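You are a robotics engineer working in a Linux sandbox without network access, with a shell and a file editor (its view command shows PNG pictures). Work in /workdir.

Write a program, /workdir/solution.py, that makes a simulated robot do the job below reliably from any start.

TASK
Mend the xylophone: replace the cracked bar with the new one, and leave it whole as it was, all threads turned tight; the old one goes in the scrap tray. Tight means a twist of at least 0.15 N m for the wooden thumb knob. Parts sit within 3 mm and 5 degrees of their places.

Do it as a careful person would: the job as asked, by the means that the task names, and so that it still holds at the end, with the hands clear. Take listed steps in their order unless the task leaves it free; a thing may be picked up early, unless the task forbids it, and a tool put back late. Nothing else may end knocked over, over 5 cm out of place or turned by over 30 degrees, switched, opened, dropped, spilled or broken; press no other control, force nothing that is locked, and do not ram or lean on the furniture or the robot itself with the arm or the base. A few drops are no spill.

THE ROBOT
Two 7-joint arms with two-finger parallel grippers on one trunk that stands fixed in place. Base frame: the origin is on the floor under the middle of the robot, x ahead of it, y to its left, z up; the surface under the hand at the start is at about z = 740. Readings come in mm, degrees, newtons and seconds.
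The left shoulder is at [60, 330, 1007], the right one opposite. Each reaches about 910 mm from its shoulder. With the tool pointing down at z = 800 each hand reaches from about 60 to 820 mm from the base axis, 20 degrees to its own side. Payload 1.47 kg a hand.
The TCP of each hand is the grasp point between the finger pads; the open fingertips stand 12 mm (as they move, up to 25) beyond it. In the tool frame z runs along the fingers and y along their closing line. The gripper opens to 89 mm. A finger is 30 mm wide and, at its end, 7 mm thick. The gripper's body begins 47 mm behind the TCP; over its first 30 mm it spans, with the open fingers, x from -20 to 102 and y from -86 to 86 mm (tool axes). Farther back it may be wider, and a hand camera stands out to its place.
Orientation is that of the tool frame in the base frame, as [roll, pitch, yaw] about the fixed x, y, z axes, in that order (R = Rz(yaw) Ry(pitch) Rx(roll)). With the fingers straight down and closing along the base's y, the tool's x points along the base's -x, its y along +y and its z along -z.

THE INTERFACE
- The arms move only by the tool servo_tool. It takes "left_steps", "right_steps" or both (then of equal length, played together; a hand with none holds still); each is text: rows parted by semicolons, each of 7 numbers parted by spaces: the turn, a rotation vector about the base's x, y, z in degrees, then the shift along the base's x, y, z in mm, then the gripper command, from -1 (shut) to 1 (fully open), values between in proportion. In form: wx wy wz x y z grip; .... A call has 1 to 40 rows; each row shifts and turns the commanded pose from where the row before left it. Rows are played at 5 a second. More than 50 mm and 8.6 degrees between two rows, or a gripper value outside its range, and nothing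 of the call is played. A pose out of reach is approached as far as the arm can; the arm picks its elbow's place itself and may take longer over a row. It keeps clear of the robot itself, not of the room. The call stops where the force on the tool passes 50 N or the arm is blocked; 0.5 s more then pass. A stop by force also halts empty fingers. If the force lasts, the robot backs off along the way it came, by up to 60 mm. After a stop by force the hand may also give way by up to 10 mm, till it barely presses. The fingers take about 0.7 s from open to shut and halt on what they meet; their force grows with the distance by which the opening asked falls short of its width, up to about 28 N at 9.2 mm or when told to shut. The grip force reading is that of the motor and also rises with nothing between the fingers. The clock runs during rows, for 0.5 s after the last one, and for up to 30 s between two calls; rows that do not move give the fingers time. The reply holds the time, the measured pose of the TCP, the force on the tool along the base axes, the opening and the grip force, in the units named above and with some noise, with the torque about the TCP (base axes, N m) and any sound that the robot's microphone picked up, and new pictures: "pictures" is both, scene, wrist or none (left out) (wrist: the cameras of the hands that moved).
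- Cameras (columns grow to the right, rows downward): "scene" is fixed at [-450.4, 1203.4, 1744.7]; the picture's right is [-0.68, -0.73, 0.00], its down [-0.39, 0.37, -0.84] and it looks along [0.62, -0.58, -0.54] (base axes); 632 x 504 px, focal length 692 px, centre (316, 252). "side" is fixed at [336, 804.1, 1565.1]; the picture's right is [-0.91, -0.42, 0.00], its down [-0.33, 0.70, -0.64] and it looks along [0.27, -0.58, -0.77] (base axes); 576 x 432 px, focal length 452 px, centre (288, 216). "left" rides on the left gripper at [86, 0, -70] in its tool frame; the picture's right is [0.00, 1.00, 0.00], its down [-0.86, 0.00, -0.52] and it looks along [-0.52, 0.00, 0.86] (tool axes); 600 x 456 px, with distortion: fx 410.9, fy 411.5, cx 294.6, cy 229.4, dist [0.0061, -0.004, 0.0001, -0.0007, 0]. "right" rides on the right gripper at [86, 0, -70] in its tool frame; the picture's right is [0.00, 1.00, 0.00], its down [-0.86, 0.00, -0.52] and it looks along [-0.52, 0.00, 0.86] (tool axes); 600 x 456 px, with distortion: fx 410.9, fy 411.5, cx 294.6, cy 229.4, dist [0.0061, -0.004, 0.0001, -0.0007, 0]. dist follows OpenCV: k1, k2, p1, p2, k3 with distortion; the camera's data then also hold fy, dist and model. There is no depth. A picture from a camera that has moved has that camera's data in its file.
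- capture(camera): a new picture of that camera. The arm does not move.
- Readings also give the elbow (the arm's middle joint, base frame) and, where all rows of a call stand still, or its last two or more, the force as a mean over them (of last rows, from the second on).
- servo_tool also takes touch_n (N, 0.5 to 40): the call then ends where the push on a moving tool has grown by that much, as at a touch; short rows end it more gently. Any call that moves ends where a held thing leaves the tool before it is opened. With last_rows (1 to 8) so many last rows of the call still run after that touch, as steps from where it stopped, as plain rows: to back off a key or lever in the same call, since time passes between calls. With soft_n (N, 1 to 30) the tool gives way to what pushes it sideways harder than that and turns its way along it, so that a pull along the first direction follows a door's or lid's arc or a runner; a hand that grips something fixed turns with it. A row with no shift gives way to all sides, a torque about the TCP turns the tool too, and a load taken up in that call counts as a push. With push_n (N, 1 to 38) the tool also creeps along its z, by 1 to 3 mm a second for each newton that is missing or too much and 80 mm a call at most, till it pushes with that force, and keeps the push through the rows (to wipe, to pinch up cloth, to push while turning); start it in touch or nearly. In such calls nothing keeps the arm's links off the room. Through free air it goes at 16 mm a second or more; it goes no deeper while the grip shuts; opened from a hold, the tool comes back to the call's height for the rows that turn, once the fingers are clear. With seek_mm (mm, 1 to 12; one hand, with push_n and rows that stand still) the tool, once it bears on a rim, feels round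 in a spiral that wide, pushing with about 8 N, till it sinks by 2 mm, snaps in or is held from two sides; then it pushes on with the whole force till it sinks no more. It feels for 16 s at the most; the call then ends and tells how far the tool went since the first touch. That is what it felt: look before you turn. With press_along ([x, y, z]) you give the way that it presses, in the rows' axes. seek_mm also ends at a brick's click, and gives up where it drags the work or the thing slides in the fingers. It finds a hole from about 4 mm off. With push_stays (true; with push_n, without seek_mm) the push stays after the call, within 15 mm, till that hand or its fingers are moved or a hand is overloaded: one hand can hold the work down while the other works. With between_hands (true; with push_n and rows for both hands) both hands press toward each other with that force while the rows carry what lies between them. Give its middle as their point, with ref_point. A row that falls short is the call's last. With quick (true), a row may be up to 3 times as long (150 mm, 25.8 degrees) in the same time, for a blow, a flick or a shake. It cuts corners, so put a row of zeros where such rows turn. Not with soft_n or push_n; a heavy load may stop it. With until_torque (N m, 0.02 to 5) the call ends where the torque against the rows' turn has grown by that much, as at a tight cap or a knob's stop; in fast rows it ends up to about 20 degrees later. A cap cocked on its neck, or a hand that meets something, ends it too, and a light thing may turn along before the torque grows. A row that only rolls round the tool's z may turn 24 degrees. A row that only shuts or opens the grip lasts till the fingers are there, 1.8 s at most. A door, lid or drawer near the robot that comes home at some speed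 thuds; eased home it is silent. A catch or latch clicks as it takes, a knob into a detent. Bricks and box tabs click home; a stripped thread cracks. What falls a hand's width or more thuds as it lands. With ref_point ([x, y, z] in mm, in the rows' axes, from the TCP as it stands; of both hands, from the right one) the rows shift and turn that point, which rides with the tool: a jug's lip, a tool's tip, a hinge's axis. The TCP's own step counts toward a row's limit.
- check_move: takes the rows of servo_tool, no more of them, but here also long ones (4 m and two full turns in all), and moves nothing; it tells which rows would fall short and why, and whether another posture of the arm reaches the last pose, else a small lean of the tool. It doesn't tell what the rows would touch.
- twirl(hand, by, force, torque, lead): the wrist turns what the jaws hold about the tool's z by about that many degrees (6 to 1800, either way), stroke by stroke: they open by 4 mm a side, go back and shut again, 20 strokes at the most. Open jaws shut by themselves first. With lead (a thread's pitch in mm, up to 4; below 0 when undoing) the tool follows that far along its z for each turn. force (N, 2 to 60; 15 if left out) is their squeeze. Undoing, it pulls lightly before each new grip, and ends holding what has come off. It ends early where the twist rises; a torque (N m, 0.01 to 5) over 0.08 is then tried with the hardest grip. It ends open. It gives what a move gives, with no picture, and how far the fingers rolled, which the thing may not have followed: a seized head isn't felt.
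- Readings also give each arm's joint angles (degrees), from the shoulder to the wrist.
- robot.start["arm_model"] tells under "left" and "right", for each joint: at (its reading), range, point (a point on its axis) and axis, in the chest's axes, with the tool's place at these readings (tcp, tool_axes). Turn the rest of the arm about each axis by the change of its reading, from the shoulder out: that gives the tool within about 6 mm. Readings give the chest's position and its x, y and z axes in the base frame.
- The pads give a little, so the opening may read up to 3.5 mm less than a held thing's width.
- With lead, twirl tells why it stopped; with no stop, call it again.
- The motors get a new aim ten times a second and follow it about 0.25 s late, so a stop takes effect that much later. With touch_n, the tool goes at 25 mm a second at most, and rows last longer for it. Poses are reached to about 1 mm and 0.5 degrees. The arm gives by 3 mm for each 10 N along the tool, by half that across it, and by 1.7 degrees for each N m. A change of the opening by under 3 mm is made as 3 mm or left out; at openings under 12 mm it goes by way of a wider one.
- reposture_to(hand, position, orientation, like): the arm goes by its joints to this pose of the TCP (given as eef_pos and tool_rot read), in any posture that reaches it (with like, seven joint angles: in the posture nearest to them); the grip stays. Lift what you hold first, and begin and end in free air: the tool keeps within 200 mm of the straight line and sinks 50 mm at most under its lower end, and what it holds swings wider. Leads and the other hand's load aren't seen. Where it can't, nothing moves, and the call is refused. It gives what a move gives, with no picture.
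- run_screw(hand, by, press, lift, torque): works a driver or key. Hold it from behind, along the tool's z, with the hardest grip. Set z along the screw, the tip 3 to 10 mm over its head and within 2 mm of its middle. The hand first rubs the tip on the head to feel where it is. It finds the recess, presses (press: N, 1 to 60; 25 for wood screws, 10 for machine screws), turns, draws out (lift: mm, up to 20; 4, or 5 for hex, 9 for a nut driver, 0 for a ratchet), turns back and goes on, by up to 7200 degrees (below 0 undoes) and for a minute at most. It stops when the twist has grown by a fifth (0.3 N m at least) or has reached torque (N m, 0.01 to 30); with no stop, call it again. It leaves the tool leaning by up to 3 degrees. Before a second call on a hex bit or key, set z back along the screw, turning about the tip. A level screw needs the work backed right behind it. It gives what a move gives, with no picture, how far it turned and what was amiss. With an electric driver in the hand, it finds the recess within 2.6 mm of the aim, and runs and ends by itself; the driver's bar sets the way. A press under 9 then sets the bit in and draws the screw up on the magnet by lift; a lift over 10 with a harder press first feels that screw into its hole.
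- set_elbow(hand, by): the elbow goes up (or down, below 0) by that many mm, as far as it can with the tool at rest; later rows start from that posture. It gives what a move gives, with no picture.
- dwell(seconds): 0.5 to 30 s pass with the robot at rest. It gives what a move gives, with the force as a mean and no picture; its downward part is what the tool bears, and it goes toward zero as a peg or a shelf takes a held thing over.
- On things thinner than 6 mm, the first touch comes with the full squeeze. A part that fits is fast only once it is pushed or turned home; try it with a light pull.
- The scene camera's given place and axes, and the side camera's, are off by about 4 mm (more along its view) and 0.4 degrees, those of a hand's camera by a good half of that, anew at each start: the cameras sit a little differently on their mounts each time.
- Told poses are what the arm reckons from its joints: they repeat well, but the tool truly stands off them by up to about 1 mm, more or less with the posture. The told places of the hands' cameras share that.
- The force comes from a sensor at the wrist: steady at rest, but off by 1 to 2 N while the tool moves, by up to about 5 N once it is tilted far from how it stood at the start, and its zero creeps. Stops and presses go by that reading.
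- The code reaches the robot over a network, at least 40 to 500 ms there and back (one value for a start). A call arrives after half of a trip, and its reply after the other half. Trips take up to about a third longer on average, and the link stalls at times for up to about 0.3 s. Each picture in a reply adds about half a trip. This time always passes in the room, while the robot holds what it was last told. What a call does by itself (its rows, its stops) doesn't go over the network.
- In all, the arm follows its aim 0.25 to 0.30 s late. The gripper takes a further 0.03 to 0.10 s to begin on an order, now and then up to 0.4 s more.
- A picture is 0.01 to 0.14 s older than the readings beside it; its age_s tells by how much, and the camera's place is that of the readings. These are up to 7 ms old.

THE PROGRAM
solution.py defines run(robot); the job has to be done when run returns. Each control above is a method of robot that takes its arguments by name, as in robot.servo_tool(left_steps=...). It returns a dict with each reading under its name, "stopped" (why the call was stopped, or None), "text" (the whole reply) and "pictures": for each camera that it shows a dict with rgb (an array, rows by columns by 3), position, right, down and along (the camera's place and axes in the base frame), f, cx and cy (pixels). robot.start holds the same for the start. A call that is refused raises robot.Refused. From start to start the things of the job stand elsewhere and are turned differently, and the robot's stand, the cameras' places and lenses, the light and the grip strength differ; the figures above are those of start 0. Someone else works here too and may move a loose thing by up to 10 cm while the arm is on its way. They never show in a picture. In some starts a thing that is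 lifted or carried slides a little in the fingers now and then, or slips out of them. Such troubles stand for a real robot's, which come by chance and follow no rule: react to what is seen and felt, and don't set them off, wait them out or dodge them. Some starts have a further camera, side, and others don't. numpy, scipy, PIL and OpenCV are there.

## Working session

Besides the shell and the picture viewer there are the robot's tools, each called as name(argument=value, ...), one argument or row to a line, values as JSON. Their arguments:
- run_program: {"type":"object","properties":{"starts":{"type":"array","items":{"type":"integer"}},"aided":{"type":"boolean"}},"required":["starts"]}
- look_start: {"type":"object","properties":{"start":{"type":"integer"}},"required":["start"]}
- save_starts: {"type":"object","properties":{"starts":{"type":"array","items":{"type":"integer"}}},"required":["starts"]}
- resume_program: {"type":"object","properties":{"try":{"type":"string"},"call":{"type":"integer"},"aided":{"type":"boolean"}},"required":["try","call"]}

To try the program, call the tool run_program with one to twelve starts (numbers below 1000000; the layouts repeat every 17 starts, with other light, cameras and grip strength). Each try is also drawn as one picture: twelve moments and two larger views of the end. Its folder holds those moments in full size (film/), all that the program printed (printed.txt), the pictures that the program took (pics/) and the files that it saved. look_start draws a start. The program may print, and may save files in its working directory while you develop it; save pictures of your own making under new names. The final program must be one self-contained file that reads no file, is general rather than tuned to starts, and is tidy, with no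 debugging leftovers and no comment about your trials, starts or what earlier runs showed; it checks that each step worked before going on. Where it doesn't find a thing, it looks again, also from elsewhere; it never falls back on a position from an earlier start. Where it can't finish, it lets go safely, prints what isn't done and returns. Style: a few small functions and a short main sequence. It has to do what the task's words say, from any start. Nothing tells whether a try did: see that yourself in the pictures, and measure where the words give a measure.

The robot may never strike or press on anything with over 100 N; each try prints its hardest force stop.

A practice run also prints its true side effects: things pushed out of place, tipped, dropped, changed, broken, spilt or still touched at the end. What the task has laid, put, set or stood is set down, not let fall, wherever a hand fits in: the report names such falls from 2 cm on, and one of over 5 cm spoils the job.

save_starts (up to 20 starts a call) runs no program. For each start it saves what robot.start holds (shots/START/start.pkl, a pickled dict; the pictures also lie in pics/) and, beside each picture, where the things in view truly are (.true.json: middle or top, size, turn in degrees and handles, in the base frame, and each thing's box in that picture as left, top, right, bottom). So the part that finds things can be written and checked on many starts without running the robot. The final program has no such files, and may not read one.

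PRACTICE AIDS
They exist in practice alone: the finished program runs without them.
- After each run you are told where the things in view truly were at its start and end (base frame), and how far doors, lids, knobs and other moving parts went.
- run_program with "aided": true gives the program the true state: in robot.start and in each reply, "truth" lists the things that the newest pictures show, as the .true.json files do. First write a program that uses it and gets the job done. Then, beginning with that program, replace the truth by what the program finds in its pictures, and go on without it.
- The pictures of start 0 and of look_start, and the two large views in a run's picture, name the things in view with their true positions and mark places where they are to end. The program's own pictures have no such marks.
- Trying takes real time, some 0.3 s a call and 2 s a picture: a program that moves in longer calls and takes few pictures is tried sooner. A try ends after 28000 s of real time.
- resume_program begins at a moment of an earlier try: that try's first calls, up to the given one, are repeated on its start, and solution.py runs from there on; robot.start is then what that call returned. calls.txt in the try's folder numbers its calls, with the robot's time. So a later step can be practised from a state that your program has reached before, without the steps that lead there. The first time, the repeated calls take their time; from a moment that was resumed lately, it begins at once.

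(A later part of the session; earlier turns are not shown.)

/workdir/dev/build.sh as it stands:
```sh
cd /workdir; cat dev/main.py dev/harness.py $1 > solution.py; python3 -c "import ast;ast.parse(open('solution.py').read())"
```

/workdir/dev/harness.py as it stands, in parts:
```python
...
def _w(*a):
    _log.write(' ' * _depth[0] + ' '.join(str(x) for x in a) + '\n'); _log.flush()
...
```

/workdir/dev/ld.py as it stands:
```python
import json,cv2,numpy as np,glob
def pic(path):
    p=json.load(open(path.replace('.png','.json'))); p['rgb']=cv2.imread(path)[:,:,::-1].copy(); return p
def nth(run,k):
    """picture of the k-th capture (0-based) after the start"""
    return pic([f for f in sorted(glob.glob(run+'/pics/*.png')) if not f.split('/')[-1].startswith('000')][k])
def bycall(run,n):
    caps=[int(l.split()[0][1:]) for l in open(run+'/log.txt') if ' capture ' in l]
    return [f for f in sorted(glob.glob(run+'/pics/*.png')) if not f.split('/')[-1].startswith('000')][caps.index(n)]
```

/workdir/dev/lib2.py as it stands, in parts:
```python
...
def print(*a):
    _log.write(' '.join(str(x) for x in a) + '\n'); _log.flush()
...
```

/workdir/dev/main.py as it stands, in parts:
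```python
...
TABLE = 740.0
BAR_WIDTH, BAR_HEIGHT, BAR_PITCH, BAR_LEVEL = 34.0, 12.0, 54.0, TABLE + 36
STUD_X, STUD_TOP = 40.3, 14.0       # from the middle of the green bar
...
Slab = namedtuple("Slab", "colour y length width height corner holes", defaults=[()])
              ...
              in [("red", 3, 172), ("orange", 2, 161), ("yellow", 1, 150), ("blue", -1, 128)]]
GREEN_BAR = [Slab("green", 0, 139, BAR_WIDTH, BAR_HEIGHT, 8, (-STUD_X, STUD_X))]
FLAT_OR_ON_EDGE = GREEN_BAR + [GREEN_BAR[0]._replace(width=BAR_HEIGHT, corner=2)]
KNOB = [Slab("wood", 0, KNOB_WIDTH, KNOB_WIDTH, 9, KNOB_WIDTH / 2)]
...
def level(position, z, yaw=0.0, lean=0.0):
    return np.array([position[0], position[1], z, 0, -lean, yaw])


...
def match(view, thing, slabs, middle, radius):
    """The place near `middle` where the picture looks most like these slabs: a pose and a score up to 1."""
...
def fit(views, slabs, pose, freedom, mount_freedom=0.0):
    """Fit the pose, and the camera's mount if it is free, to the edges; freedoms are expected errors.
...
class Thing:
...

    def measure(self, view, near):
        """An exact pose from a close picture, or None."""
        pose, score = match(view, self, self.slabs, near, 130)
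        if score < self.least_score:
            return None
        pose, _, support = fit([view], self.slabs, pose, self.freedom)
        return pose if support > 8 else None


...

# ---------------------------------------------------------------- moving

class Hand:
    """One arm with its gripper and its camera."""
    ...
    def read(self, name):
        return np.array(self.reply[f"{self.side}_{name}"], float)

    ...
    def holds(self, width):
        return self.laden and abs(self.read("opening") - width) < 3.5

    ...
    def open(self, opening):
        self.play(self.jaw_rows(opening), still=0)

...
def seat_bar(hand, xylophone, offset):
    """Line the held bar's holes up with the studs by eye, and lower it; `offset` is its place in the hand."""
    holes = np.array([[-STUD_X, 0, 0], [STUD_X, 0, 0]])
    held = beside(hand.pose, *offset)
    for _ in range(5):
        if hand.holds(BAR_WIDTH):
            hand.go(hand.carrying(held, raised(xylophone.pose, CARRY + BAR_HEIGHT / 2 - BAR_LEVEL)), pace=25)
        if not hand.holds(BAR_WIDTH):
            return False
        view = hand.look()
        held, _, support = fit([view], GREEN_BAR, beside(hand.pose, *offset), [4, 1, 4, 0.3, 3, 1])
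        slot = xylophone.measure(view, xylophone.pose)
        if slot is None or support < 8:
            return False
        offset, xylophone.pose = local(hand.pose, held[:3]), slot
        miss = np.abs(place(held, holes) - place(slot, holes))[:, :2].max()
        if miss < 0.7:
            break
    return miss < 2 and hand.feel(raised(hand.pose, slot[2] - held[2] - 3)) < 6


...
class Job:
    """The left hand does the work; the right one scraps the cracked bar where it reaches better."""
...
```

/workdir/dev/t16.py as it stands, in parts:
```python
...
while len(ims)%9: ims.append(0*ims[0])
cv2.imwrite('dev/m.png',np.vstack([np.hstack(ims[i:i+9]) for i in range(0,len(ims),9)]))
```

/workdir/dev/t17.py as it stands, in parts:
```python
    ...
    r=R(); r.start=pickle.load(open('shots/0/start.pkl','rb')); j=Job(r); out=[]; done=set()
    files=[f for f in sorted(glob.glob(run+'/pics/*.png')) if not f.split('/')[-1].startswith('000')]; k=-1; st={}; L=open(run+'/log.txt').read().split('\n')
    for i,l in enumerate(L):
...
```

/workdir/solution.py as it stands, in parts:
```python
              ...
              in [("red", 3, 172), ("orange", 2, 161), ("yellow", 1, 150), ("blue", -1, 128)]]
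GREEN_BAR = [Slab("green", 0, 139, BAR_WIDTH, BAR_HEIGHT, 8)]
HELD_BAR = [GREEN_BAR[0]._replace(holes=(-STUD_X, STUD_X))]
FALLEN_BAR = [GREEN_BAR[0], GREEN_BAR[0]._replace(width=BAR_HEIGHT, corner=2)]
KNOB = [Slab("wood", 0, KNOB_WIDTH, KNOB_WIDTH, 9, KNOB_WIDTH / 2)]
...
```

```bash
cd /workdir; python3 - <<'EOF'
s=open('dev/main.py').read()
def rep(a,b,n=1):
    global s
    assert s.count(a)==n,(a,s.count(a)); s=s.replace(a,b)
def between(a,b,new):
    global s
    i=s.index(a); j=s.index(b,i); s=s[:i]+new+s[j:]
rep('''GREEN_BAR = [Slab("green", 0, 139, BAR_WIDTH, BAR_HEIGHT, 8, (-STUD_X, STUD_X))]
''','''GREEN_BAR = [Slab("green", 0, 139, BAR_WIDTH, BAR_HEIGHT, 8)]
HOLED_BAR = [GREEN_BAR[0]._replace(holes=(-STUD_X, STUD_X))]
''')
rep('fit([view], GREEN_BAR,','fit([view], HOLED_BAR,')
between('    def measure(self, view, near):\n        rough','# ---------------------------------------------------------------- moving','''    def aslant(self, view, rough):
        """The best of several fits that start from different rolls."""
        starts = [fit([view], HOLED_BAR, rough + [0, 0, 0, roll, 0, 0], self.freedom) for roll in (0, 20, -20, 40, -40)]
        fits = [fit([view], HOLED_BAR, pose, [8, 8, 15, 10, 3, 4]) for pose, _, _ in starts]
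        return max(starts[:1] + fits, key=lambda each: each[2] - abs(each[0][3]) / 2)

    def measure(self, view, near):
        rough, score = match(view, self, FLAT_OR_ON_EDGE, near, 130)
        if score < self.least_score / 2:
            return None
        pose, _, support = fit([view], self.slabs, rough, self.freedom)
        if support < 27:
            pose, _, support = self.aslant(view, rough)
        if support > 18 and abs(pose[3]) < 60:
            self.doubt = 5.0
            return pose
        self.doubt = 45.0
        return level(rough, TABLE + 50, rough[5]) if score > self.least_score else None


''')
open('dev/main.py','w').write(s)
EOF
time python3 dev/t17.py '024_*'
cat > dev/e_drop.py <<'EOF'

# ---- development only: let the carried thing fall part way along its path
import zlib as _z
_run2 = run
def run(robot):
    rng = np.random.default_rng(_z.crc32(robot.start['pictures']['scene']['rgb'].tobytes()))
    plan = {'lay_bar': [rng.uniform(3, 30), rng.uniform(20, 60)], 'seat_bar': [rng.uniform(3, 50)]}
    import sys
    play = Hand.play
    def dropping(self, rows, still=1, **limits):
        f = sys._getframe(1); who = f.f_back.f_code.co_name if f.f_code.co_name == 'go' else None
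        if plan.get(who) and self.jaws == -1 and self.holds(BAR_WIDTH):
            far = plan[who].pop(0); step = np.array(rows[0], float); step[:6] *= far / 3 / np.linalg.norm(step[3:6])
            rows = [list(step) for _ in range(3)] + [[0] * 6 + [-1], [0] * 6 + [44 / 44.5 - 1]]
            play(self, rows, still=0); _w('DROP', who, round(far), self.pose)
            self.open(44); self.reply[self.side + '_opening'] = 0.0; self.jaws = -1
            return False
        return play(self, rows, still, **limits)
    Hand.play = dropping
    Job.put_on_knob = lambda *a: None
    _run2(robot)
EOF
cat > dev/gath.py <<'EOF'
import sys,re,glob; sys.path.insert(0,'dev')
from ld import *
ims=[]
for run in sorted(glob.glob('runs/'+sys.argv[1])):
    T=open(run+'/log.txt').read(); out=[]; k=0
    for m in re.finditer(r'DROP (\w+) (\S+)|> grip_bar \(\w+, \[(.*?)\](.*?)< grip_bar  = (\w)|< (seat_bar|lift_bar)  = (\w)|> (fit_new_bar)|(Stopped.*?\.)',T,re.S):
        if m[1]: out.append('DROP'+m[2]); k=0; continue
        if m[6]: out.append(m[6][:4]+m[7]); continue
        if m[8]: out.append('\n    NEW'); continue
        if m[9]: continue
        pre=re.findall(r'#(\d+) .*?\| p \S+ \S+ (\S+) .*? op (\S+)',m[4]); p=[float(x) for x in m[3].split()]
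        out.append('[z%.0f r%.0f tip%.0f op%.0f]'%(p[2],p[3],float(pre[-1][1])-25,float(pre[-1][2])))
        n=int(re.findall(r'#(\d+) capture',T[:m.start()])[-1]); k+=1
        if run[-3:] in sys.argv[2:] and k in (1,2,4) and 'DROP' in T[:m.start()]:
            im=cv2.resize(cv2.imread(bycall(run,n)),(300,228)); cv2.putText(im,run[-3:]+' #%d'%n,(5,20),0,0.6,(255,255,255),2); ims.append(im)
    print(run[5:],' '.join(out))
if ims:
    while len(ims)%5: ims.append(0*ims[0])
    cv2.imwrite('dev/m.png',np.vstack([np.hstack(ims[i:i+5]) for i in range(0,len(ims),5)]))
EOF
sh dev/build.sh dev/e_drop.py
```

```text
start119 n#13 0.48,36,36 e[-2 1 -1] t0 r0 | c#109 0.39,36,36 z776 r0 | c#123 0.33,9,72 z785 r38 | c#126 0.39,14,72 z785 r38 | c#161 0.53,6,8 z790 r0
start120 n#13 0.46,36,36 e[ 1 0 -0] t0 r0 | c#131 0.39,36,36 z776 r0 | c#145 0.39,18,71 z783 r-22 | c#148 0.39,5,71 z782 r-22 | c#162 0.40,5,59 z782 r-21
start122 n#13 0.47,36,36 e[-0 1 -1] t0 r0 | c#121 0.38,36,36 z776 r0 | c#135 0.38,3,22 z755 r0 | c#137 0.38,6,59 z782 r-22 | c#149 0.39,5,60 z781 r-21
start123 n#13 0.48,36,36 e[-0 -1 -0] t0 r0 | c#112 0.38,36,36 z776 r0 | c#127 0.39,13,70 z783 r-23 | c#130 0.39,12,70 z782 r-22 | c#144 0.39,3,71 z782 r-22
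start124 n#13 0.46,36,36 e[ 1 -2 -1] t0 r0 | c#121 0.38,36,36 z776 r0 | c#135 0.32,8,65 z786 r44 | c#138 0.45,6,72 z786 r46 | c#155 0.46,35,35 z750 r0
start126 n#13 0.47,36,36 e[ 2 -1 -1] t0 r-0 | c#131 0.37,36,36 z776 r0 | c#145 0.39,14,72 z781 r-23 | c#148 0.39,4,71 z782 r-22 | c#160 0.39,6,51 z781 r-23
start128 n#13 0.46,36,36 e[-1 -0 -0] t0 r0 | c#121 0.38,36,36 z775 r0 | c#136 0.39,10,66 z785 r44 | c#139 0.45,5,72 z785 r45 | c#156 0.62,15,16 z790 r0
start129 n#13 0.46,36,36 e[ 0 -1 -1] t0 r0 | c#131 0.39,36,36 z776 r0 | c#145 0.47,7,12 z790 r0 | c#147 0.41,7,54 z787 r-50 | c#164 0.62,14,23 z790 r0
real	0m54.233s
user	0m54.134s
sys	0m0.193s
```

run_program(
  starts=[119,120,122,123,124,126,128,129],
  aided=true,
)

```text
start 119: the program ran to its end; ended at 382 s after 184 calls; force stops 0; side effects: none; picture: runs/026_start119/film.png
truly, at the start (base frame, mm): toy xylophone middle [641.0, 255.0, 765.0], turned -90.0 degrees; red bar middle [641.0, 363.0, 776.0], turned -90.0 degrees; orange bar middle [641.0, 309.0, 776.0], turned -90.0 degrees; yellow bar middle [641.0, 255.0, 776.0], turned -90.0 degrees; new bar middle [647.0, 558.0, 758.0], turned -98.0 degrees; blue bar middle [641.0, 147.0, 776.0], turned -90.0 degrees; wooden thumb knob middle [591.0, 363.0, 790.0], turned -90.0 degrees; wooden thumb knob middle [690.0, 363.0, 790.0], turned -90.0 degrees; wooden thumb knob middle [594.0, 309.0, 790.0], turned -90.0 degrees; wooden thumb knob middle [687.0, 309.0, 790.0], turned -90.0 degrees; wooden thumb knob middle [597.0, 255.0, 790.0], turned -90.0 degrees; wooden thumb knob middle [684.0, 255.0, 790.0], turned -90.0 degrees; wooden thumb knob middle [600.0, 201.0, 790.0], turned -90.0 degrees; wooden thumb knob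 middle [681.0, 201.0, 790.0], turned -90.0 degrees; wooden thumb knob middle [603.0, 147.0, 790.0], turned -90.0 degrees; wooden thumb knob middle [678.0, 147.0, 790.0], turned -90.0 degrees
truly, at the end (base frame, mm): toy xylophone middle [640.0, 255.0, 765.0], turned -90.0 degrees; red bar middle [640.0, 363.0, 776.0], turned -90.0 degrees; orange bar middle [640.0, 309.0, 776.0], turned -90.0 degrees; yellow bar middle [640.0, 255.0, 776.0], turned -90.0 degrees; new bar middle [647.0, 558.0, 758.0], turned -98.0 degrees; blue bar middle [640.0, 147.0, 776.0], turned -90.0 degrees; wooden thumb knob middle [590.0, 363.0, 790.0], turned -90.0 degrees; wooden thumb knob middle [689.0, 363.0, 790.0], turned -90.0 degrees; wooden thumb knob middle [593.0, 309.0, 790.0], turned -90.0 degrees; wooden thumb knob middle [686.0, 309.0, 790.0], turned -90.0 degrees; wooden thumb knob middle [596.0, 255.0, 790.0], turned -90.0 degrees; wooden thumb knob middle [683.0, 255.0, 790.0], turned -90.0 degrees; wooden thumb knob middle [509.0, 170.0, 748.0], turned 55.0 degrees; wooden thumb knob middle [511.0, 233.0, 748.0], turned 47.0 degrees; wooden thumb knob middle [602.0, 147.0, 790.0], turned -90.0 degrees; wooden thumb knob middle [677.0, 147.0, 790.0], turned -90.0 degrees
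Stopped: the cracked bar does not get into the tray. Not done: scrapping the cracked bar, fitting the new bar, screwing the far knob tight, screwing the near knob tight, putting the xylophone back in its place.

start 120: the program ran to its end; ended at 485 s after 202 calls; force stops 0; side effects: none; picture: runs/026_start120/film.png
truly, at the start (base frame, mm): toy xylophone middle [676.0, 78.0, 765.0], turned -90.0 degrees; red bar middle [676.0, 186.0, 776.0], turned -90.0 degrees; orange bar middle [676.0, 132.0, 776.0], turned -90.0 degrees; yellow bar middle [676.0, 78.0, 776.0], turned -90.0 degrees; new bar middle [668.0, 365.0, 758.0], turned -100.0 degrees; blue bar middle [676.0, -30.0, 776.0], turned -90.0 degrees; wooden thumb knob middle [626.0, 186.0, 790.0], turned -90.0 degrees; wooden thumb knob middle [726.0, 186.0, 790.0], turned -90.0 degrees; wooden thumb knob middle [629.0, 132.0, 790.0], turned -90.0 degrees; wooden thumb knob middle [723.0, 132.0, 790.0], turned -90.0 degrees; wooden thumb knob middle [632.0, 78.0, 790.0], turned -90.0 degrees; wooden thumb knob middle [719.0, 78.0, 790.0], turned -90.0 degrees; wooden thumb knob middle [636.0, 24.0, 790.0], turned -90.0 degrees; wooden thumb knob middle [716.0, 24.0, 790.0], turned -90.0 degrees; wooden thumb knob middle [639.0, -30.0, 790.0], turned -90.0 degrees; wooden thumb knob middle [713.0, -30.0, 790.0], turned -90.0 degrees
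truly, at the end (base frame, mm): toy xylophone middle [656.0, 88.0, 765.0], turned -90.0 degrees; red bar middle [656.0, 196.0, 776.0], turned -90.0 degrees; orange bar middle [656.0, 142.0, 776.0], turned -90.0 degrees; yellow bar middle [656.0, 88.0, 776.0], turned -90.0 degrees; new bar middle [668.0, 365.0, 758.0], turned -100.0 degrees; blue bar middle [656.0, -20.0, 776.0], turned -90.0 degrees; wooden thumb knob middle [606.0, 196.0, 790.0], turned -90.0 degrees; wooden thumb knob middle [705.0, 197.0, 790.0], turned -90.0 degrees; wooden thumb knob middle [609.0, 142.0, 790.0], turned -90.0 degrees; wooden thumb knob middle [702.0, 143.0, 790.0], turned -90.0 degrees; wooden thumb knob middle [613.0, 88.0, 790.0], turned -90.0 degrees; wooden thumb knob middle [700.0, 89.0, 790.0], turned -90.0 degrees; wooden thumb knob middle [527.0, 2.0, 748.0], turned 40.0 degrees; wooden thumb knob middle [528.0, 65.0, 748.0], turned 45.0 degrees; wooden thumb knob middle [619.0, -20.0, 790.0], turned -90.0 degrees; wooden thumb knob middle [694.0, -20.0, 790.0], turned -90.0 degrees
Stopped: the cracked bar does not get into the tray. Not done: scrapping the cracked bar, fitting the new bar, screwing the far knob tight, screwing the near knob tight, putting the xylophone back in its place.

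start 122: the program ran to its end; ended at 416 s after 197 calls; force stops 0; side effects: none; picture: runs/026_start122/film.png
truly, at the start (base frame, mm): toy xylophone middle [638.0, 117.0, 765.0], turned -98.0 degrees; red bar middle [652.0, 224.0, 776.0], turned -98.0 degrees; orange bar middle [645.0, 171.0, 776.0], turned -98.0 degrees; yellow bar middle [638.0, 117.0, 776.0], turned -98.0 degrees; new bar middle [640.0, 405.0, 758.0], turned -94.0 degrees; blue bar middle [623.0, 10.0, 776.0], turned -98.0 degrees; wooden thumb knob middle [603.0, 231.0, 790.0], turned -98.0 degrees; wooden thumb knob middle [701.0, 218.0, 790.0], turned -98.0 degrees; wooden thumb knob middle [599.0, 177.0, 790.0], turned -98.0 degrees; wooden thumb knob middle [691.0, 164.0, 790.0], turned -98.0 degrees; wooden thumb knob middle [594.0, 123.0, 790.0], turned -98.0 degrees; wooden thumb knob middle [681.0, 111.0, 790.0], turned -98.0 degrees; wooden thumb knob middle [590.0, 69.0, 790.0], turned -98.0 degrees; wooden thumb knob middle [670.0, 58.0, 790.0], turned -98.0 degrees; wooden thumb knob middle [586.0, 15.0, 790.0], turned -98.0 degrees; wooden thumb knob middle [660.0, 5.0, 790.0], turned -98.0 degrees
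truly, at the end (base frame, mm): toy xylophone middle [636.0, 119.0, 765.0], turned -98.0 degrees; red bar middle [651.0, 226.0, 776.0], turned -98.0 degrees; orange bar middle [644.0, 173.0, 776.0], turned -98.0 degrees; yellow bar middle [636.0, 119.0, 776.0], turned -98.0 degrees; new bar middle [640.0, 405.0, 758.0], turned -94.0 degrees; blue bar middle [622.0, 12.0, 776.0], turned -98.0 degrees; wooden thumb knob middle [602.0, 233.0, 790.0], turned -98.0 degrees; wooden thumb knob middle [701.0, 219.0, 790.0], turned -98.0 degrees; wooden thumb knob middle [598.0, 179.0, 790.0], turned -98.0 degrees; wooden thumb knob middle [690.0, 166.0, 790.0], turned -98.0 degrees; wooden thumb knob middle [593.0, 125.0, 790.0], turned -98.0 degrees; wooden thumb knob middle [680.0, 113.0, 790.0], turned -98.0 degrees; wooden thumb knob middle [497.0, 50.0, 748.0], turned 41.0 degrees; wooden thumb knob middle [507.0, 114.0, 748.0], turned 47.0 degrees; wooden thumb knob middle [585.0, 17.0, 790.0], turned -98.0 degrees; wooden thumb knob middle [658.0, 7.0, 790.0], turned -98.0 degrees
Stopped: the cracked bar does not get into the tray. Not done: scrapping the cracked bar, fitting the new bar, screwing the far knob tight, screwing the near knob tight, putting the xylophone back in its place.

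start 123: the program ran to its end; ended at 472 s after 226 calls; force stops 0; side effects: none; picture: runs/026_start123/film.png
truly, at the start (base frame, mm): toy xylophone middle [570.0, 113.0, 765.0], turned -90.0 degrees; red bar middle [570.0, 221.0, 776.0], turned -90.0 degrees; orange bar middle [570.0, 167.0, 776.0], turned -90.0 degrees; yellow bar middle [570.0, 113.0, 776.0], turned -90.0 degrees; new bar middle [576.0, 411.0, 758.0], turned -98.0 degrees; blue bar middle [570.0, 5.0, 776.0], turned -90.0 degrees; wooden thumb knob middle [520.0, 221.0, 790.0], turned -90.0 degrees; wooden thumb knob middle [620.0, 221.0, 790.0], turned -90.0 degrees; wooden thumb knob middle [523.0, 167.0, 790.0], turned -90.0 degrees; wooden thumb knob middle [617.0, 167.0, 790.0], turned -90.0 degrees; wooden thumb knob middle [526.0, 113.0, 790.0], turned -90.0 degrees; wooden thumb knob middle [613.0, 113.0, 790.0], turned -90.0 degrees; wooden thumb knob middle [530.0, 59.0, 790.0], turned -90.0 degrees; wooden thumb knob middle [610.0, 59.0, 790.0], turned -90.0 degrees; wooden thumb knob middle [533.0, 5.0, 790.0], turned -90.0 degrees; wooden thumb knob middle [607.0, 5.0, 790.0], turned -90.0 degrees
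truly, at the end (base frame, mm): toy xylophone middle [569.0, 113.0, 765.0], turned -90.0 degrees; red bar middle [570.0, 221.0, 776.0], turned -90.0 degrees; orange bar middle [570.0, 167.0, 776.0], turned -90.0 degrees; yellow bar middle [569.0, 113.0, 776.0], turned -90.0 degrees; new bar middle [569.0, 59.0, 776.0], turned -91.0 degrees; blue bar middle [568.0, 5.0, 776.0], turned -90.0 degrees; wooden thumb knob middle [520.0, 221.0, 790.0], turned -90.0 degrees; wooden thumb knob middle [620.0, 220.0, 790.0], turned -90.0 degrees; wooden thumb knob middle [523.0, 167.0, 790.0], turned -90.0 degrees; wooden thumb knob middle [616.0, 166.0, 790.0], turned -90.0 degrees; wooden thumb knob middle [526.0, 113.0, 790.0], turned -90.0 degrees; wooden thumb knob middle [613.0, 112.0, 790.0], turned -90.0 degrees; wooden thumb knob middle [440.0, 27.0, 748.0], turned 39.0 degrees; wooden thumb knob middle [440.0, 91.0, 748.0], turned 44.0 degrees; wooden thumb knob middle [531.0, 5.0, 790.0], turned -90.0 degrees; wooden thumb knob middle [606.0, 4.0, 790.0], turned -90.0 degrees
The xylophone is mended.

start 124: the program ran to its end; ended at 478 s after 220 calls; force stops 0; side effects: none; picture: runs/026_start124/film.png
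truly, at the start (base frame, mm): toy xylophone middle [641.0, 113.0, 765.0], turned -90.0 degrees; red bar middle [641.0, 221.0, 776.0], turned -90.0 degrees; orange bar middle [641.0, 167.0, 776.0], turned -90.0 degrees; yellow bar middle [641.0, 113.0, 776.0], turned -90.0 degrees; new bar middle [630.0, 398.0, 758.0], turned -92.0 degrees; blue bar middle [641.0, 5.0, 776.0], turned -90.0 degrees; wooden thumb knob middle [591.0, 221.0, 790.0], turned -90.0 degrees; wooden thumb knob middle [690.0, 221.0, 790.0], turned -90.0 degrees; wooden thumb knob middle [594.0, 167.0, 790.0], turned -90.0 degrees; wooden thumb knob middle [687.0, 167.0, 790.0], turned -90.0 degrees; wooden thumb knob middle [597.0, 113.0, 790.0], turned -90.0 degrees; wooden thumb knob middle [684.0, 113.0, 790.0], turned -90.0 degrees; wooden thumb knob middle [600.0, 59.0, 790.0], turned -90.0 degrees; wooden thumb knob middle [681.0, 59.0, 790.0], turned -90.0 degrees; wooden thumb knob middle [603.0, 5.0, 790.0], turned -90.0 degrees; wooden thumb knob middle [678.0, 5.0, 790.0], turned -90.0 degrees
truly, at the end (base frame, mm): toy xylophone middle [646.0, 111.0, 765.0], turned -99.0 degrees; red bar middle [663.0, 218.0, 776.0], turned -99.0 degrees; orange bar middle [655.0, 165.0, 776.0], turned -99.0 degrees; yellow bar middle [646.0, 111.0, 776.0], turned -99.0 degrees; new bar middle [630.0, 398.0, 758.0], turned -92.0 degrees; blue bar middle [630.0, 5.0, 776.0], turned -99.0 degrees; wooden thumb knob middle [614.0, 226.0, 790.0], turned -99.0 degrees; wooden thumb knob middle [712.0, 210.0, 790.0], turned -99.0 degrees; wooden thumb knob middle [609.0, 172.0, 790.0], turned -99.0 degrees; wooden thumb knob middle [701.0, 158.0, 790.0], turned -99.0 degrees; wooden thumb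 knob middle [603.0, 118.0, 790.0], turned -99.0 degrees; wooden thumb knob middle [689.0, 105.0, 790.0], turned -99.0 degrees; wooden thumb knob middle [510.0, 28.0, 748.0], turned 42.0 degrees; wooden thumb knob middle [511.0, 91.0, 748.0], turned 47.0 degrees; wooden thumb knob middle [593.0, 10.0, 790.0], turned -99.0 degrees; wooden thumb knob middle [667.0, -1.0, 790.0], turned -100.0 degrees
Stopped: the cracked bar does not get into the tray. Not done: scrapping the cracked bar, fitting the new bar, screwing the far knob tight, screwing the near knob tight, putting the xylophone back in its place.

start 126: the program ran to its end; ended at 442 s after 203 calls; force stops 0; side effects: none; picture: runs/026_start126/film.png
truly, at the start (base frame, mm): toy xylophone middle [641.0, 42.0, 765.0], turned -90.0 degrees; red bar middle [641.0, 150.0, 776.0], turned -90.0 degrees; orange bar middle [641.0, 96.0, 776.0], turned -90.0 degrees; yellow bar middle [641.0, 42.0, 776.0], turned -90.0 degrees; new bar middle [611.0, 332.0, 758.0], turned -74.0 degrees; blue bar middle [641.0, -66.0, 776.0], turned -90.0 degrees; wooden thumb knob middle [591.0, 150.0, 790.0], turned -90.0 degrees; wooden thumb knob middle [690.0, 150.0, 790.0], turned -90.0 degrees; wooden thumb knob middle [594.0, 96.0, 790.0], turned -90.0 degrees; wooden thumb knob middle [687.0, 96.0, 790.0], turned -90.0 degrees; wooden thumb knob middle [597.0, 42.0, 790.0], turned -90.0 degrees; wooden thumb knob middle [684.0, 42.0, 790.0], turned -90.0 degrees; wooden thumb knob middle [600.0, -12.0, 790.0], turned -90.0 degrees; wooden thumb knob middle [681.0, -12.0, 790.0], turned -90.0 degrees; wooden thumb knob middle [603.0, -66.0, 790.0], turned -90.0 degrees; wooden thumb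 knob middle [678.0, -66.0, 790.0], turned -90.0 degrees
truly, at the end (base frame, mm): toy xylophone middle [634.0, 45.0, 765.0], turned -89.0 degrees; red bar middle [633.0, 153.0, 776.0], turned -89.0 degrees; orange bar middle [633.0, 99.0, 776.0], turned -89.0 degrees; yellow bar middle [634.0, 45.0, 776.0], turned -89.0 degrees; new bar middle [611.0, 332.0, 758.0], turned -74.0 degrees; blue bar middle [635.0, -63.0, 776.0], turned -89.0 degrees; wooden thumb knob middle [583.0, 152.0, 790.0], turned -89.0 degrees; wooden thumb knob middle [682.0, 153.0, 790.0], turned -89.0 degrees; wooden thumb knob middle [587.0, 98.0, 790.0], turned -89.0 degrees; wooden thumb knob middle [680.0, 99.0, 790.0], turned -89.0 degrees; wooden thumb knob middle [590.0, 44.0, 790.0], turned -89.0 degrees; wooden thumb knob middle [677.0, 45.0, 790.0], turned -89.0 degrees; wooden thumb knob middle [504.0, -40.0, 748.0], turned 52.0 degrees; wooden thumb knob middle [504.0, 24.0, 748.0], turned 41.0 degrees; wooden thumb knob middle [598.0, -64.0, 790.0], turned -89.0 degrees; wooden thumb knob middle [672.0, -63.0, 790.0], turned -89.0 degrees
Stopped: the cracked bar does not get into the tray. Not done: scrapping the cracked bar, fitting the new bar, screwing the far knob tight, screwing the near knob tight, putting the xylophone back in its place.

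start 128: the program ran to its end; ended at 409 s after 196 calls; force stops 0; side effects: none; picture: runs/026_start128/film.png
truly, at the start (base frame, mm): toy xylophone middle [641.0, 113.0, 765.0], turned -90.0 degrees; red bar middle [641.0, 221.0, 776.0], turned -90.0 degrees; orange bar middle [641.0, 167.0, 776.0], turned -90.0 degrees; yellow bar middle [641.0, 113.0, 776.0], turned -90.0 degrees; new bar middle [636.0, 413.0, 758.0], turned -62.0 degrees; blue bar middle [641.0, 5.0, 776.0], turned -90.0 degrees; wooden thumb knob middle [591.0, 221.0, 790.0], turned -90.0 degrees; wooden thumb knob middle [690.0, 221.0, 790.0], turned -90.0 degrees; wooden thumb knob middle [594.0, 167.0, 790.0], turned -90.0 degrees; wooden thumb knob middle [687.0, 167.0, 790.0], turned -90.0 degrees; wooden thumb knob middle [597.0, 113.0, 790.0], turned -90.0 degrees; wooden thumb knob middle [684.0, 113.0, 790.0], turned -90.0 degrees; wooden thumb knob middle [600.0, 59.0, 790.0], turned -90.0 degrees; wooden thumb knob middle [681.0, 59.0, 790.0], turned -90.0 degrees; wooden thumb knob middle [603.0, 5.0, 790.0], turned -90.0 degrees; wooden thumb knob middle [678.0, 5.0, 790.0], turned -90.0 degrees
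truly, at the end (base frame, mm): toy xylophone middle [640.0, 115.0, 765.0], turned -90.0 degrees; red bar middle [640.0, 223.0, 776.0], turned -90.0 degrees; orange bar middle [640.0, 169.0, 776.0], turned -90.0 degrees; yellow bar middle [640.0, 115.0, 776.0], turned -90.0 degrees; new bar middle [636.0, 413.0, 758.0], turned -62.0 degrees; blue bar middle [641.0, 7.0, 776.0], turned -90.0 degrees; wooden thumb knob middle [590.0, 223.0, 790.0], turned -90.0 degrees; wooden thumb knob middle [690.0, 223.0, 790.0], turned -90.0 degrees; wooden thumb knob middle [594.0, 169.0, 790.0], turned -90.0 degrees; wooden thumb knob middle [687.0, 169.0, 790.0], turned -90.0 degrees; wooden thumb knob middle [597.0, 115.0, 790.0], turned -90.0 degrees; wooden thumb knob middle [684.0, 115.0, 790.0], turned -90.0 degrees; wooden thumb knob middle [511.0, 28.0, 748.0], turned 43.0 degrees; wooden thumb knob middle [513.0, 91.0, 748.0], turned 48.0 degrees; wooden thumb knob middle [604.0, 7.0, 790.0], turned -90.0 degrees; wooden thumb knob middle [678.0, 7.0, 790.0], turned -90.0 degrees
Stopped: the cracked bar does not get into the tray. Not done: scrapping the cracked bar, fitting the new bar, screwing the far knob tight, screwing the near knob tight, putting the xylophone back in its place.

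start 129: the program ran to its end; ended at 642 s after 267 calls; force stops 0; side effects: none; picture: runs/026_start129/film.png
truly, at the start (base frame, mm): toy xylophone middle [676.0, 78.0, 765.0], turned -90.0 degrees; red bar middle [676.0, 186.0, 776.0], turned -90.0 degrees; orange bar middle [676.0, 132.0, 776.0], turned -90.0 degrees; yellow bar middle [676.0, 78.0, 776.0], turned -90.0 degrees; new bar middle [679.0, 379.0, 758.0], turned -87.0 degrees; blue bar middle [676.0, -30.0, 776.0], turned -90.0 degrees; wooden thumb knob middle [626.0, 186.0, 790.0], turned -90.0 degrees; wooden thumb knob middle [726.0, 186.0, 790.0], turned -90.0 degrees; wooden thumb knob middle [629.0, 132.0, 790.0], turned -90.0 degrees; wooden thumb knob middle [723.0, 132.0, 790.0], turned -90.0 degrees; wooden thumb knob middle [632.0, 78.0, 790.0], turned -90.0 degrees; wooden thumb knob middle [719.0, 78.0, 790.0], turned -90.0 degrees; wooden thumb knob middle [636.0, 24.0, 790.0], turned -90.0 degrees; wooden thumb knob middle [716.0, 24.0, 790.0], turned -90.0 degrees; wooden thumb knob middle [639.0, -30.0, 790.0], turned -90.0 degrees; wooden thumb knob middle [713.0, -30.0, 790.0], turned -90.0 degrees
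truly, at the end (base frame, mm): toy xylophone middle [657.0, 84.0, 765.0], turned -93.0 degrees; red bar middle [663.0, 192.0, 776.0], turned -93.0 degrees; orange bar middle [660.0, 138.0, 776.0], turned -93.0 degrees; yellow bar middle [657.0, 84.0, 776.0], turned -93.0 degrees; new bar middle [681.0, 337.0, 755.0], turned 93.0 degrees; blue bar middle [652.0, -23.0, 776.0], turned -93.0 degrees; wooden thumb knob middle [613.0, 195.0, 790.0], turned -93.0 degrees; wooden thumb knob middle [712.0, 190.0, 790.0], turned -93.0 degrees; wooden thumb knob middle [613.0, 141.0, 790.0], turned -93.0 degrees; wooden thumb knob middle [707.0, 136.0, 790.0], turned -93.0 degrees; wooden thumb knob middle [614.0, 86.0, 790.0], turned -93.0 degrees; wooden thumb knob middle [701.0, 82.0, 790.0], turned -93.0 degrees; wooden thumb knob middle [526.0, -1.0, 748.0], turned 40.0 degrees; wooden thumb knob middle [527.0, 63.0, 748.0], turned 45.0 degrees; wooden thumb knob middle [615.0, -22.0, 790.0], turned -93.0 degrees; wooden thumb knob middle [690.0, -25.0, 790.0], turned -93.0 degrees
Stopped: the new bar does not go onto its studs. Not done: fitting the new bar, screwing the far knob tight, screwing the near knob tight, putting the xylophone back in its place.
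```

```bash
cd /workdir; python3 dev/gath.py '026_*' 119 120 122 124 126 128 129
```

```text
026_start119 [z776 r0 tip772 op34] liftT DROP11 [z786 r44 tip790 op45] [z786 r43 tip790 op45] [z786 r44 tip790 op46] [z786 r44 tip790 op45] [z786 r44 tip790 op45] [z786 r44 tip789 op45]
026_start120 [z776 r0 tip771 op34] [z776 r0 tip772 op34] liftT DROP9 [z787 r50 tip790 op46] [z787 r50 tip791 op46] [z787 r50 tip791 op46] [z787 r50 tip791 op46] [z787 r50 tip791 op46] [z787 r50 tip791 op46]
026_start122 [z776 r0 tip773 op34] liftT DROP11 [z785 r44 tip790 op46] [z785 r44 tip790 op45] [z785 r44 tip790 op45] [z785 r44 tip790 op45] [z785 r43 tip790 op45] [z785 r44 tip790 op45]
026_start123 [z776 r0 tip772 op34] liftT DROP21 [z783 r-22 tip773 op34] liftT DROP58 [z747 r0 tip754 op40] [z747 r0 tip754 op39] [z747 r0 tip754 op40] [z749 r0 tip746 op34] liftT 
    NEW [z758 r0 tip748 op34] liftT DROP7 seatF liftF [z758 r0 tip748 op34] liftT seatT
026_start124 [z776 r0 tip772 op34] liftT DROP25 [z782 r-22 tip775 op35] liftF [z782 r-23 tip775 op35] liftF [z782 r-22 tip775 op36] liftF [z782 r-23 tip775 op35] liftF [z781 r-22 tip776 op34] liftF [z782 r-22 tip776 op35] liftF
026_start126 [z776 r0 tip772 op34] [z776 r0 tip772 op34] liftT DROP9 [z787 r51 tip790 op46] [z786 r51 tip790 op46] [z787 r51 tip790 op46] [z787 r51 tip790 op46] [z786 r51 tip790 op46] [z787 r51 tip790 op46]
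026_start128 [z776 r0 tip772 op34] liftT DROP19 [z784 r36 tip790 op44] [z784 r36 tip790 op44] [z784 r35 tip790 op44] [z784 r35 tip790 op44] [z784 r36 tip790 op44] [z784 r36 tip790 op44]
026_start129 [z776 r-0 tip772 op34] [z776 r0 tip773 op34] liftT DROP25 [z782 r-22 tip775 op34] liftF [z782 r-22 tip775 op34] liftT DROP43 [z746 r0 tip740 op34] liftT 
    NEW [z757 r0 tip749 op34] liftT DROP3 seatF liftF [z754 r14 tip758 op40] [z754 r14 tip758 op40] [z754 r12 tip757 op40] [z754 r15 tip757 op40] [z754 r14 tip757 op40] [z754 r13 tip757 op40]
```

View /workdir/dev/m.png

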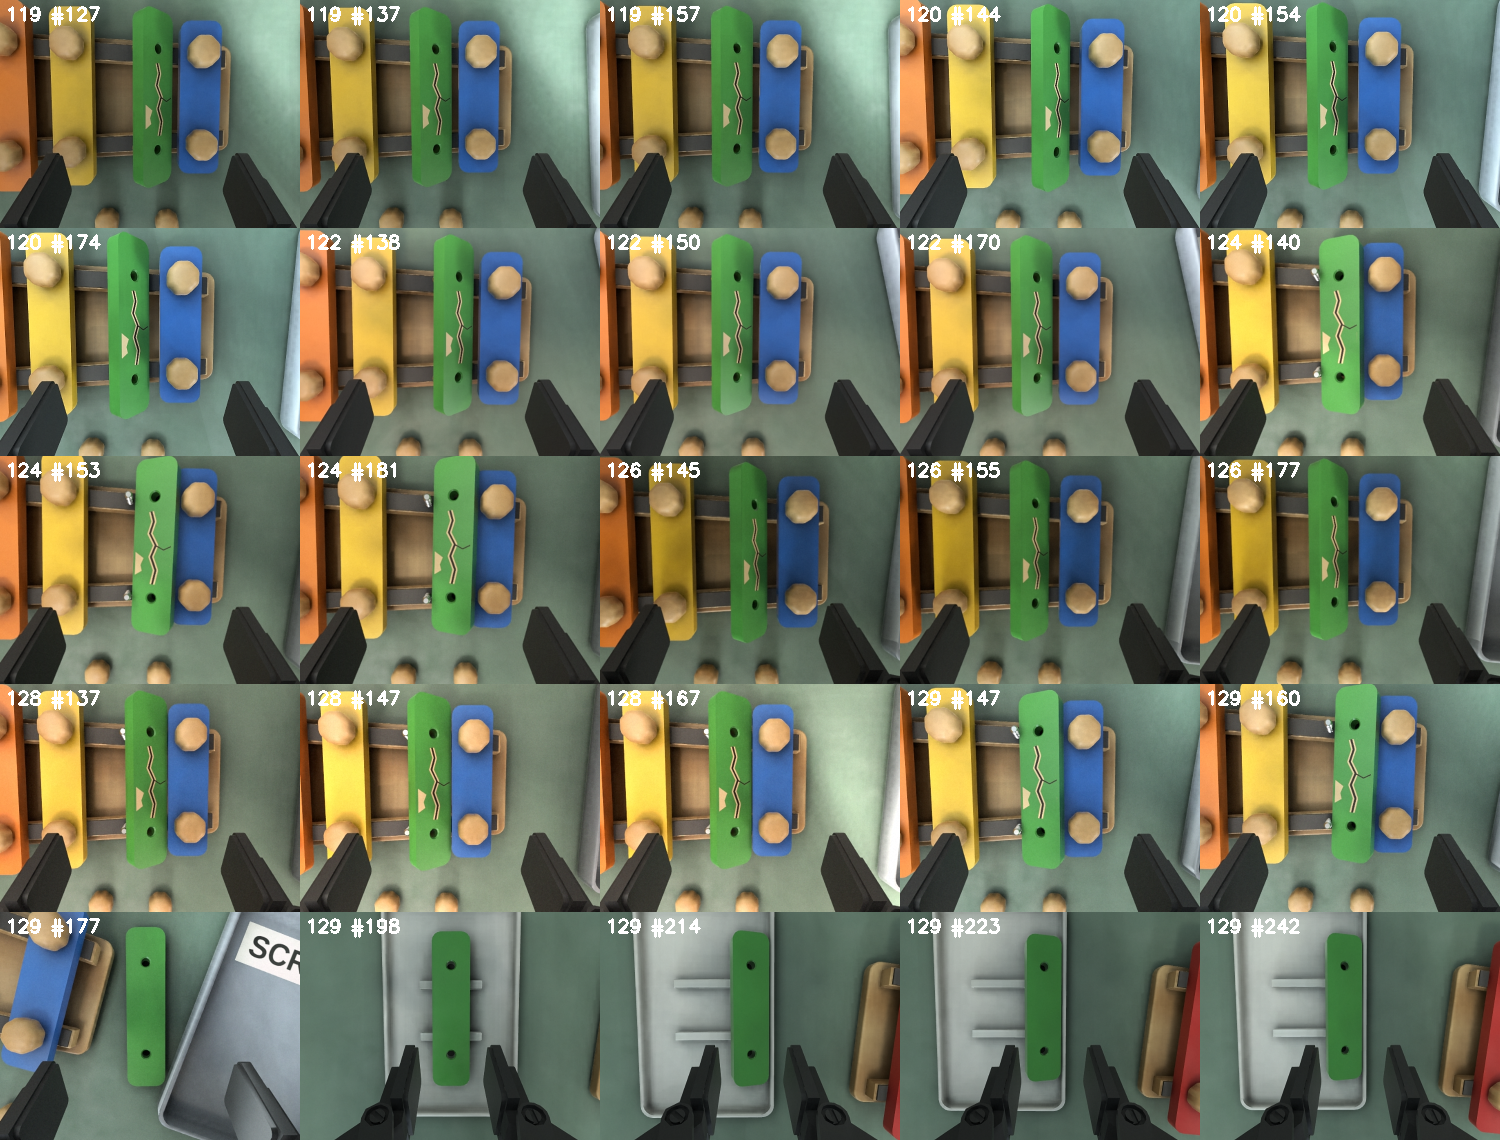

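```bash
cd /workdir; grep -n "DROP" -A400 runs/026_start124/log.txt | grep -A11 "> grip_bar" | head -26 | cut -c1-175; echo; grep -n "DROP seat" -A400 runs/026_start129/log.txt | grep -A6 "> grip_bar" | head -8 | cut -c1-175;  grep -n "DROP seat" -B12 -A3 runs/026_start129/log.txt | cut -c1-175
```

```text
264- > grip_bar (right, [637.8 35.7 781.9 -21.9 0. 0.3], 12, 5.00) 
265-  #141 339.2 servo r 1 d 0.0 0.0 0.0 0.0 | p 593.2 34.1 853.6 r 179.8 -26.8 -0.2 J 23 30 15 71 F -0.5 -0.1 0.1 T -0.01 op 42.8 
266-  #142 341.2 servo r 5 d 39.7 21.5 -22.4 -6.6 | p 632.8 55.1 831.4 r 158.2 -12.0 0.4 J 36 63 13 53 F -0.5 -0.1 0.3 T 0.03 op 42.8 
267-  #143 344.8 servo r 14 d 0.1 -12.5 -32.7 0.0 | p 633.1 42.8 799.6 r 158.2 -12.1 0.3 J 34 61 13 55 F -0.4 0.0 0.5 T 0.01 op 42.8 
268-  #144 346.6 servo r 1 d 0.0 0.0 0.0 0.0 | p 633.1 42.4 800.3 r 158.0 -11.9 0.7 J 34 61 13 55 F -0.8 -1.3 3.1 T 0.2 op 34.7 
269- < grip_bar  = True
270- > lift_bar (right) 
271-  #145 347.5 servo r 1 d 0.0 0.0 2.0 0.0 | p 633.1 42.4 800.3 r 158.1 -11.9 0.7 J 34 61 13 55 F 0.7 0.0 -0.7 T 0.26 op 34.7 
272-  #146 348.9 servo r 23 d 0.0 0.0 55.7 0.0 | p 633.8 42.4 806.1 r 158.1 -12.1 0.9 J 34 61 13 54 F -0.1 -0.6 0.6 T 0.08 op 34.4 STOP stopped in row 4 (right hand): the forc
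273- < lift_bar  = False
274- > leave_bar (right, cracked bar) 
275-  #147 350.4 servo r 1 d 0.0 0.0 0.0 0.0 | p 633.0 42.9 805.1 r 158.1 -12.0 0.4 J 34 61 13 55 F -0.3 0.0 0.3 T 0.02 op 40.3 
--
302- > grip_bar (right, [639.1 34.6 782.3 -22.8 -0.1 -1.1], 14, 5.00) 
303-  #154 363.4 servo r 1 d 0.0 0.0 0.0 0.0 | p 589.1 40.8 854.7 r -179.9 -26.8 1.0 J 25 30 14 69 F -0.7 0.1 0.1 T -0.01 op 42.8 
304-  #155 365.3 servo r 5 d 44.7 14.8 -23.2 -10.1 | p 633.8 55.8 831.6 r 157.2 -14.3 -1.3 J 38 63 10 55 F -0.5 0.0 0.5 T 0.03 op 42.5 
305-  #156 369.2 servo r 15 d -0.2 -13.7 -32.4 0.0 | p 633.8 42.8 799.1 r 157.3 -14.4 -1.3 J 36 61 10 58 F -0.4 0.0 0.4 T 0.02 op 42.8 
306-  #157 370.4 servo r 1 d 0.0 0.0 0.0 0.0 | p 633.5 42.3 800.3 r 157.0 -14.0 -0.2 J 36 61 10 57 F -1.5 -2.1 3.1 T 0.53 op 35.3 
307- < grip_bar  = True
308- > lift_bar (right) 
309-  #158 372.2 servo r 1 d 0.0 0.0 2.0 0.0 | p 633.2 42.3 800.4 r 157.1 -13.8 -0.3 J 36 61 10 57 F -3.2 -2.1 -0.2 T 0.52 op 35.3 
310-  #159 373.4 servo r 23 d 0.0 0.0 55.6 0.0 | p 634.0 42.6 800.4 r 157.1 -13.6 0.0 J 36 61 10 56 F -2.6 -1.9 -0.1 T 0.4 op 34.7 STOP stopped in row 2 (right hand): the forc
311- < lift_bar  = False
312- > leave_bar (right, cracked bar) 
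313-  #160 375.3 servo r 1 d 0.0 0.0 0.0 0.0 | p 633.6 43.4 799.3 r 157.3 -14.3 -1.0 J 36 61 10 58 F -0.3 0.0 0.8 T 0.02 op 39.7 
--

473- > grip_bar (left, [680.4 335.7 754.3 14.5 0.3 2.9]) {'deeper': 5.0}
474-  #215 531.2 servo l 1 d 0.0 0.0 0.0 0.0 | p 635.6 333.0 842.9 r -179.9 -27.2 2.7 J 8 18 -7 0 F 0.3 0.2 0.6 T 0.03 op 40.0 
475-  #216 533.4 servo l 6 d 45.6 -9.9 -39.7 3.5 | p 681.8 323.2 803.2 r -165.4 0.6 2.9 J 18 43 -17 9 F -0.1 0.3 0.2 T 0.0 op 40.0 
476-  #217 536.5 servo l 15 d -1.2 8.6 -33.9 0.0 | p 680.6 328.6 783.0 r -165.4 0.5 2.9 J 17 44 -17 9 F 0.3 0.1 0.7 T 0.01 op 40.0 STOP stopped in row 11 (left hand): the forc
477- < grip_bar  = False
478- > leave_bar (left, new bar) 
479-  #218 537.7 servo l 1 d 0.0 0.0 0.0 0.0 | p 680.6 328.2 782.8 r -165.4 0.5 2.9 J 18 44 -17 9 F -0.2 0.3 0.5 T -0.02 op 40.0 
--
414- > grip_bar (left, [679.3 377.8 757.3 0. 0.2 2.9]) {'deeper': 5.0}
415-  #199 496.3 servo l 1 d 0.0 0.0 0.0 0.0 | p 635.0 376.0 846.2 r -179.6 -26.9 2.8 J 0 17 -4 -8 F 0.3 0.2 0.2 T 0.04 op 40.0 
416-  #200 498.2 servo l 5 d 44.5 1.8 -38.4 0.0 | p 679.1 378.0 806.7 r 179.8 0.2 2.9 J 2 39 -8 -5 F 0.2 -0.1 -0.5 T 0.0 op 40.0 
417-  #201 502.0 servo l 14 d 0.3 -0.2 -33.9 0.0 | p 679.2 377.6 774.1 r 179.8 0.1 2.9 J 2 42 -8 -6 F 0.1 0.0 -0.1 T 0.0 op 40.0 
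418-  #202 503.3 servo l 1 d 0.0 0.0 0.0 0.0 | p 679.1 377.6 774.3 r 179.8 0.1 2.9 J 2 42 -8 -6 F 0.5 0.1 0.5 T 0.01 op 34.1 
419- < grip_bar  = True
420- > lift_bar (left) 
421-  #203 504.5 servo l 1 d 0.0 0.0 2.0 0.0 | p 679.1 377.9 776.3 r 179.8 0.1 2.9 J 2 42 -8 -6 F -0.1 0.4 -0.3 T 0.0 op 34.1 
422-  #204 510.3 servo l 24 d 0.0 0.0 57.7 0.0 | p 679.4 377.7 833.6 r 179.8 0.1 2.9 J 2 37 -8 -5 F 0.0 0.1 -0.4 T -0.01 op 34.1 
423- < lift_bar  = True
424- > seat_bar (left, xylophone, [ 0.2 0.3 -17. ]) 
425-  #205 512.5 servo l 5 d -0.2 -3.4 -0.0 -0.1 | p 678.8 373.9 834.0 r 179.8 0.2 3.0 J 2 37 -8 -5 F 0.0 0.1 -0.1 T 0.0 op 43.9 
426:  DROP seat_bar 3 [678.8 373.9 834.   -0.2   0.2   3. ]
427-  #206 513.7 servo l 1 d 0.0 0.0 0.0 0.0 | p 678.8 373.9 833.9 r 179.8 0.2 3.0 J 2 37 -8 -5 F 0.0 0.0 0.2 T 0.0 op 43.9 
428- < seat_bar  = False
429- > lift_bar (left) 
```

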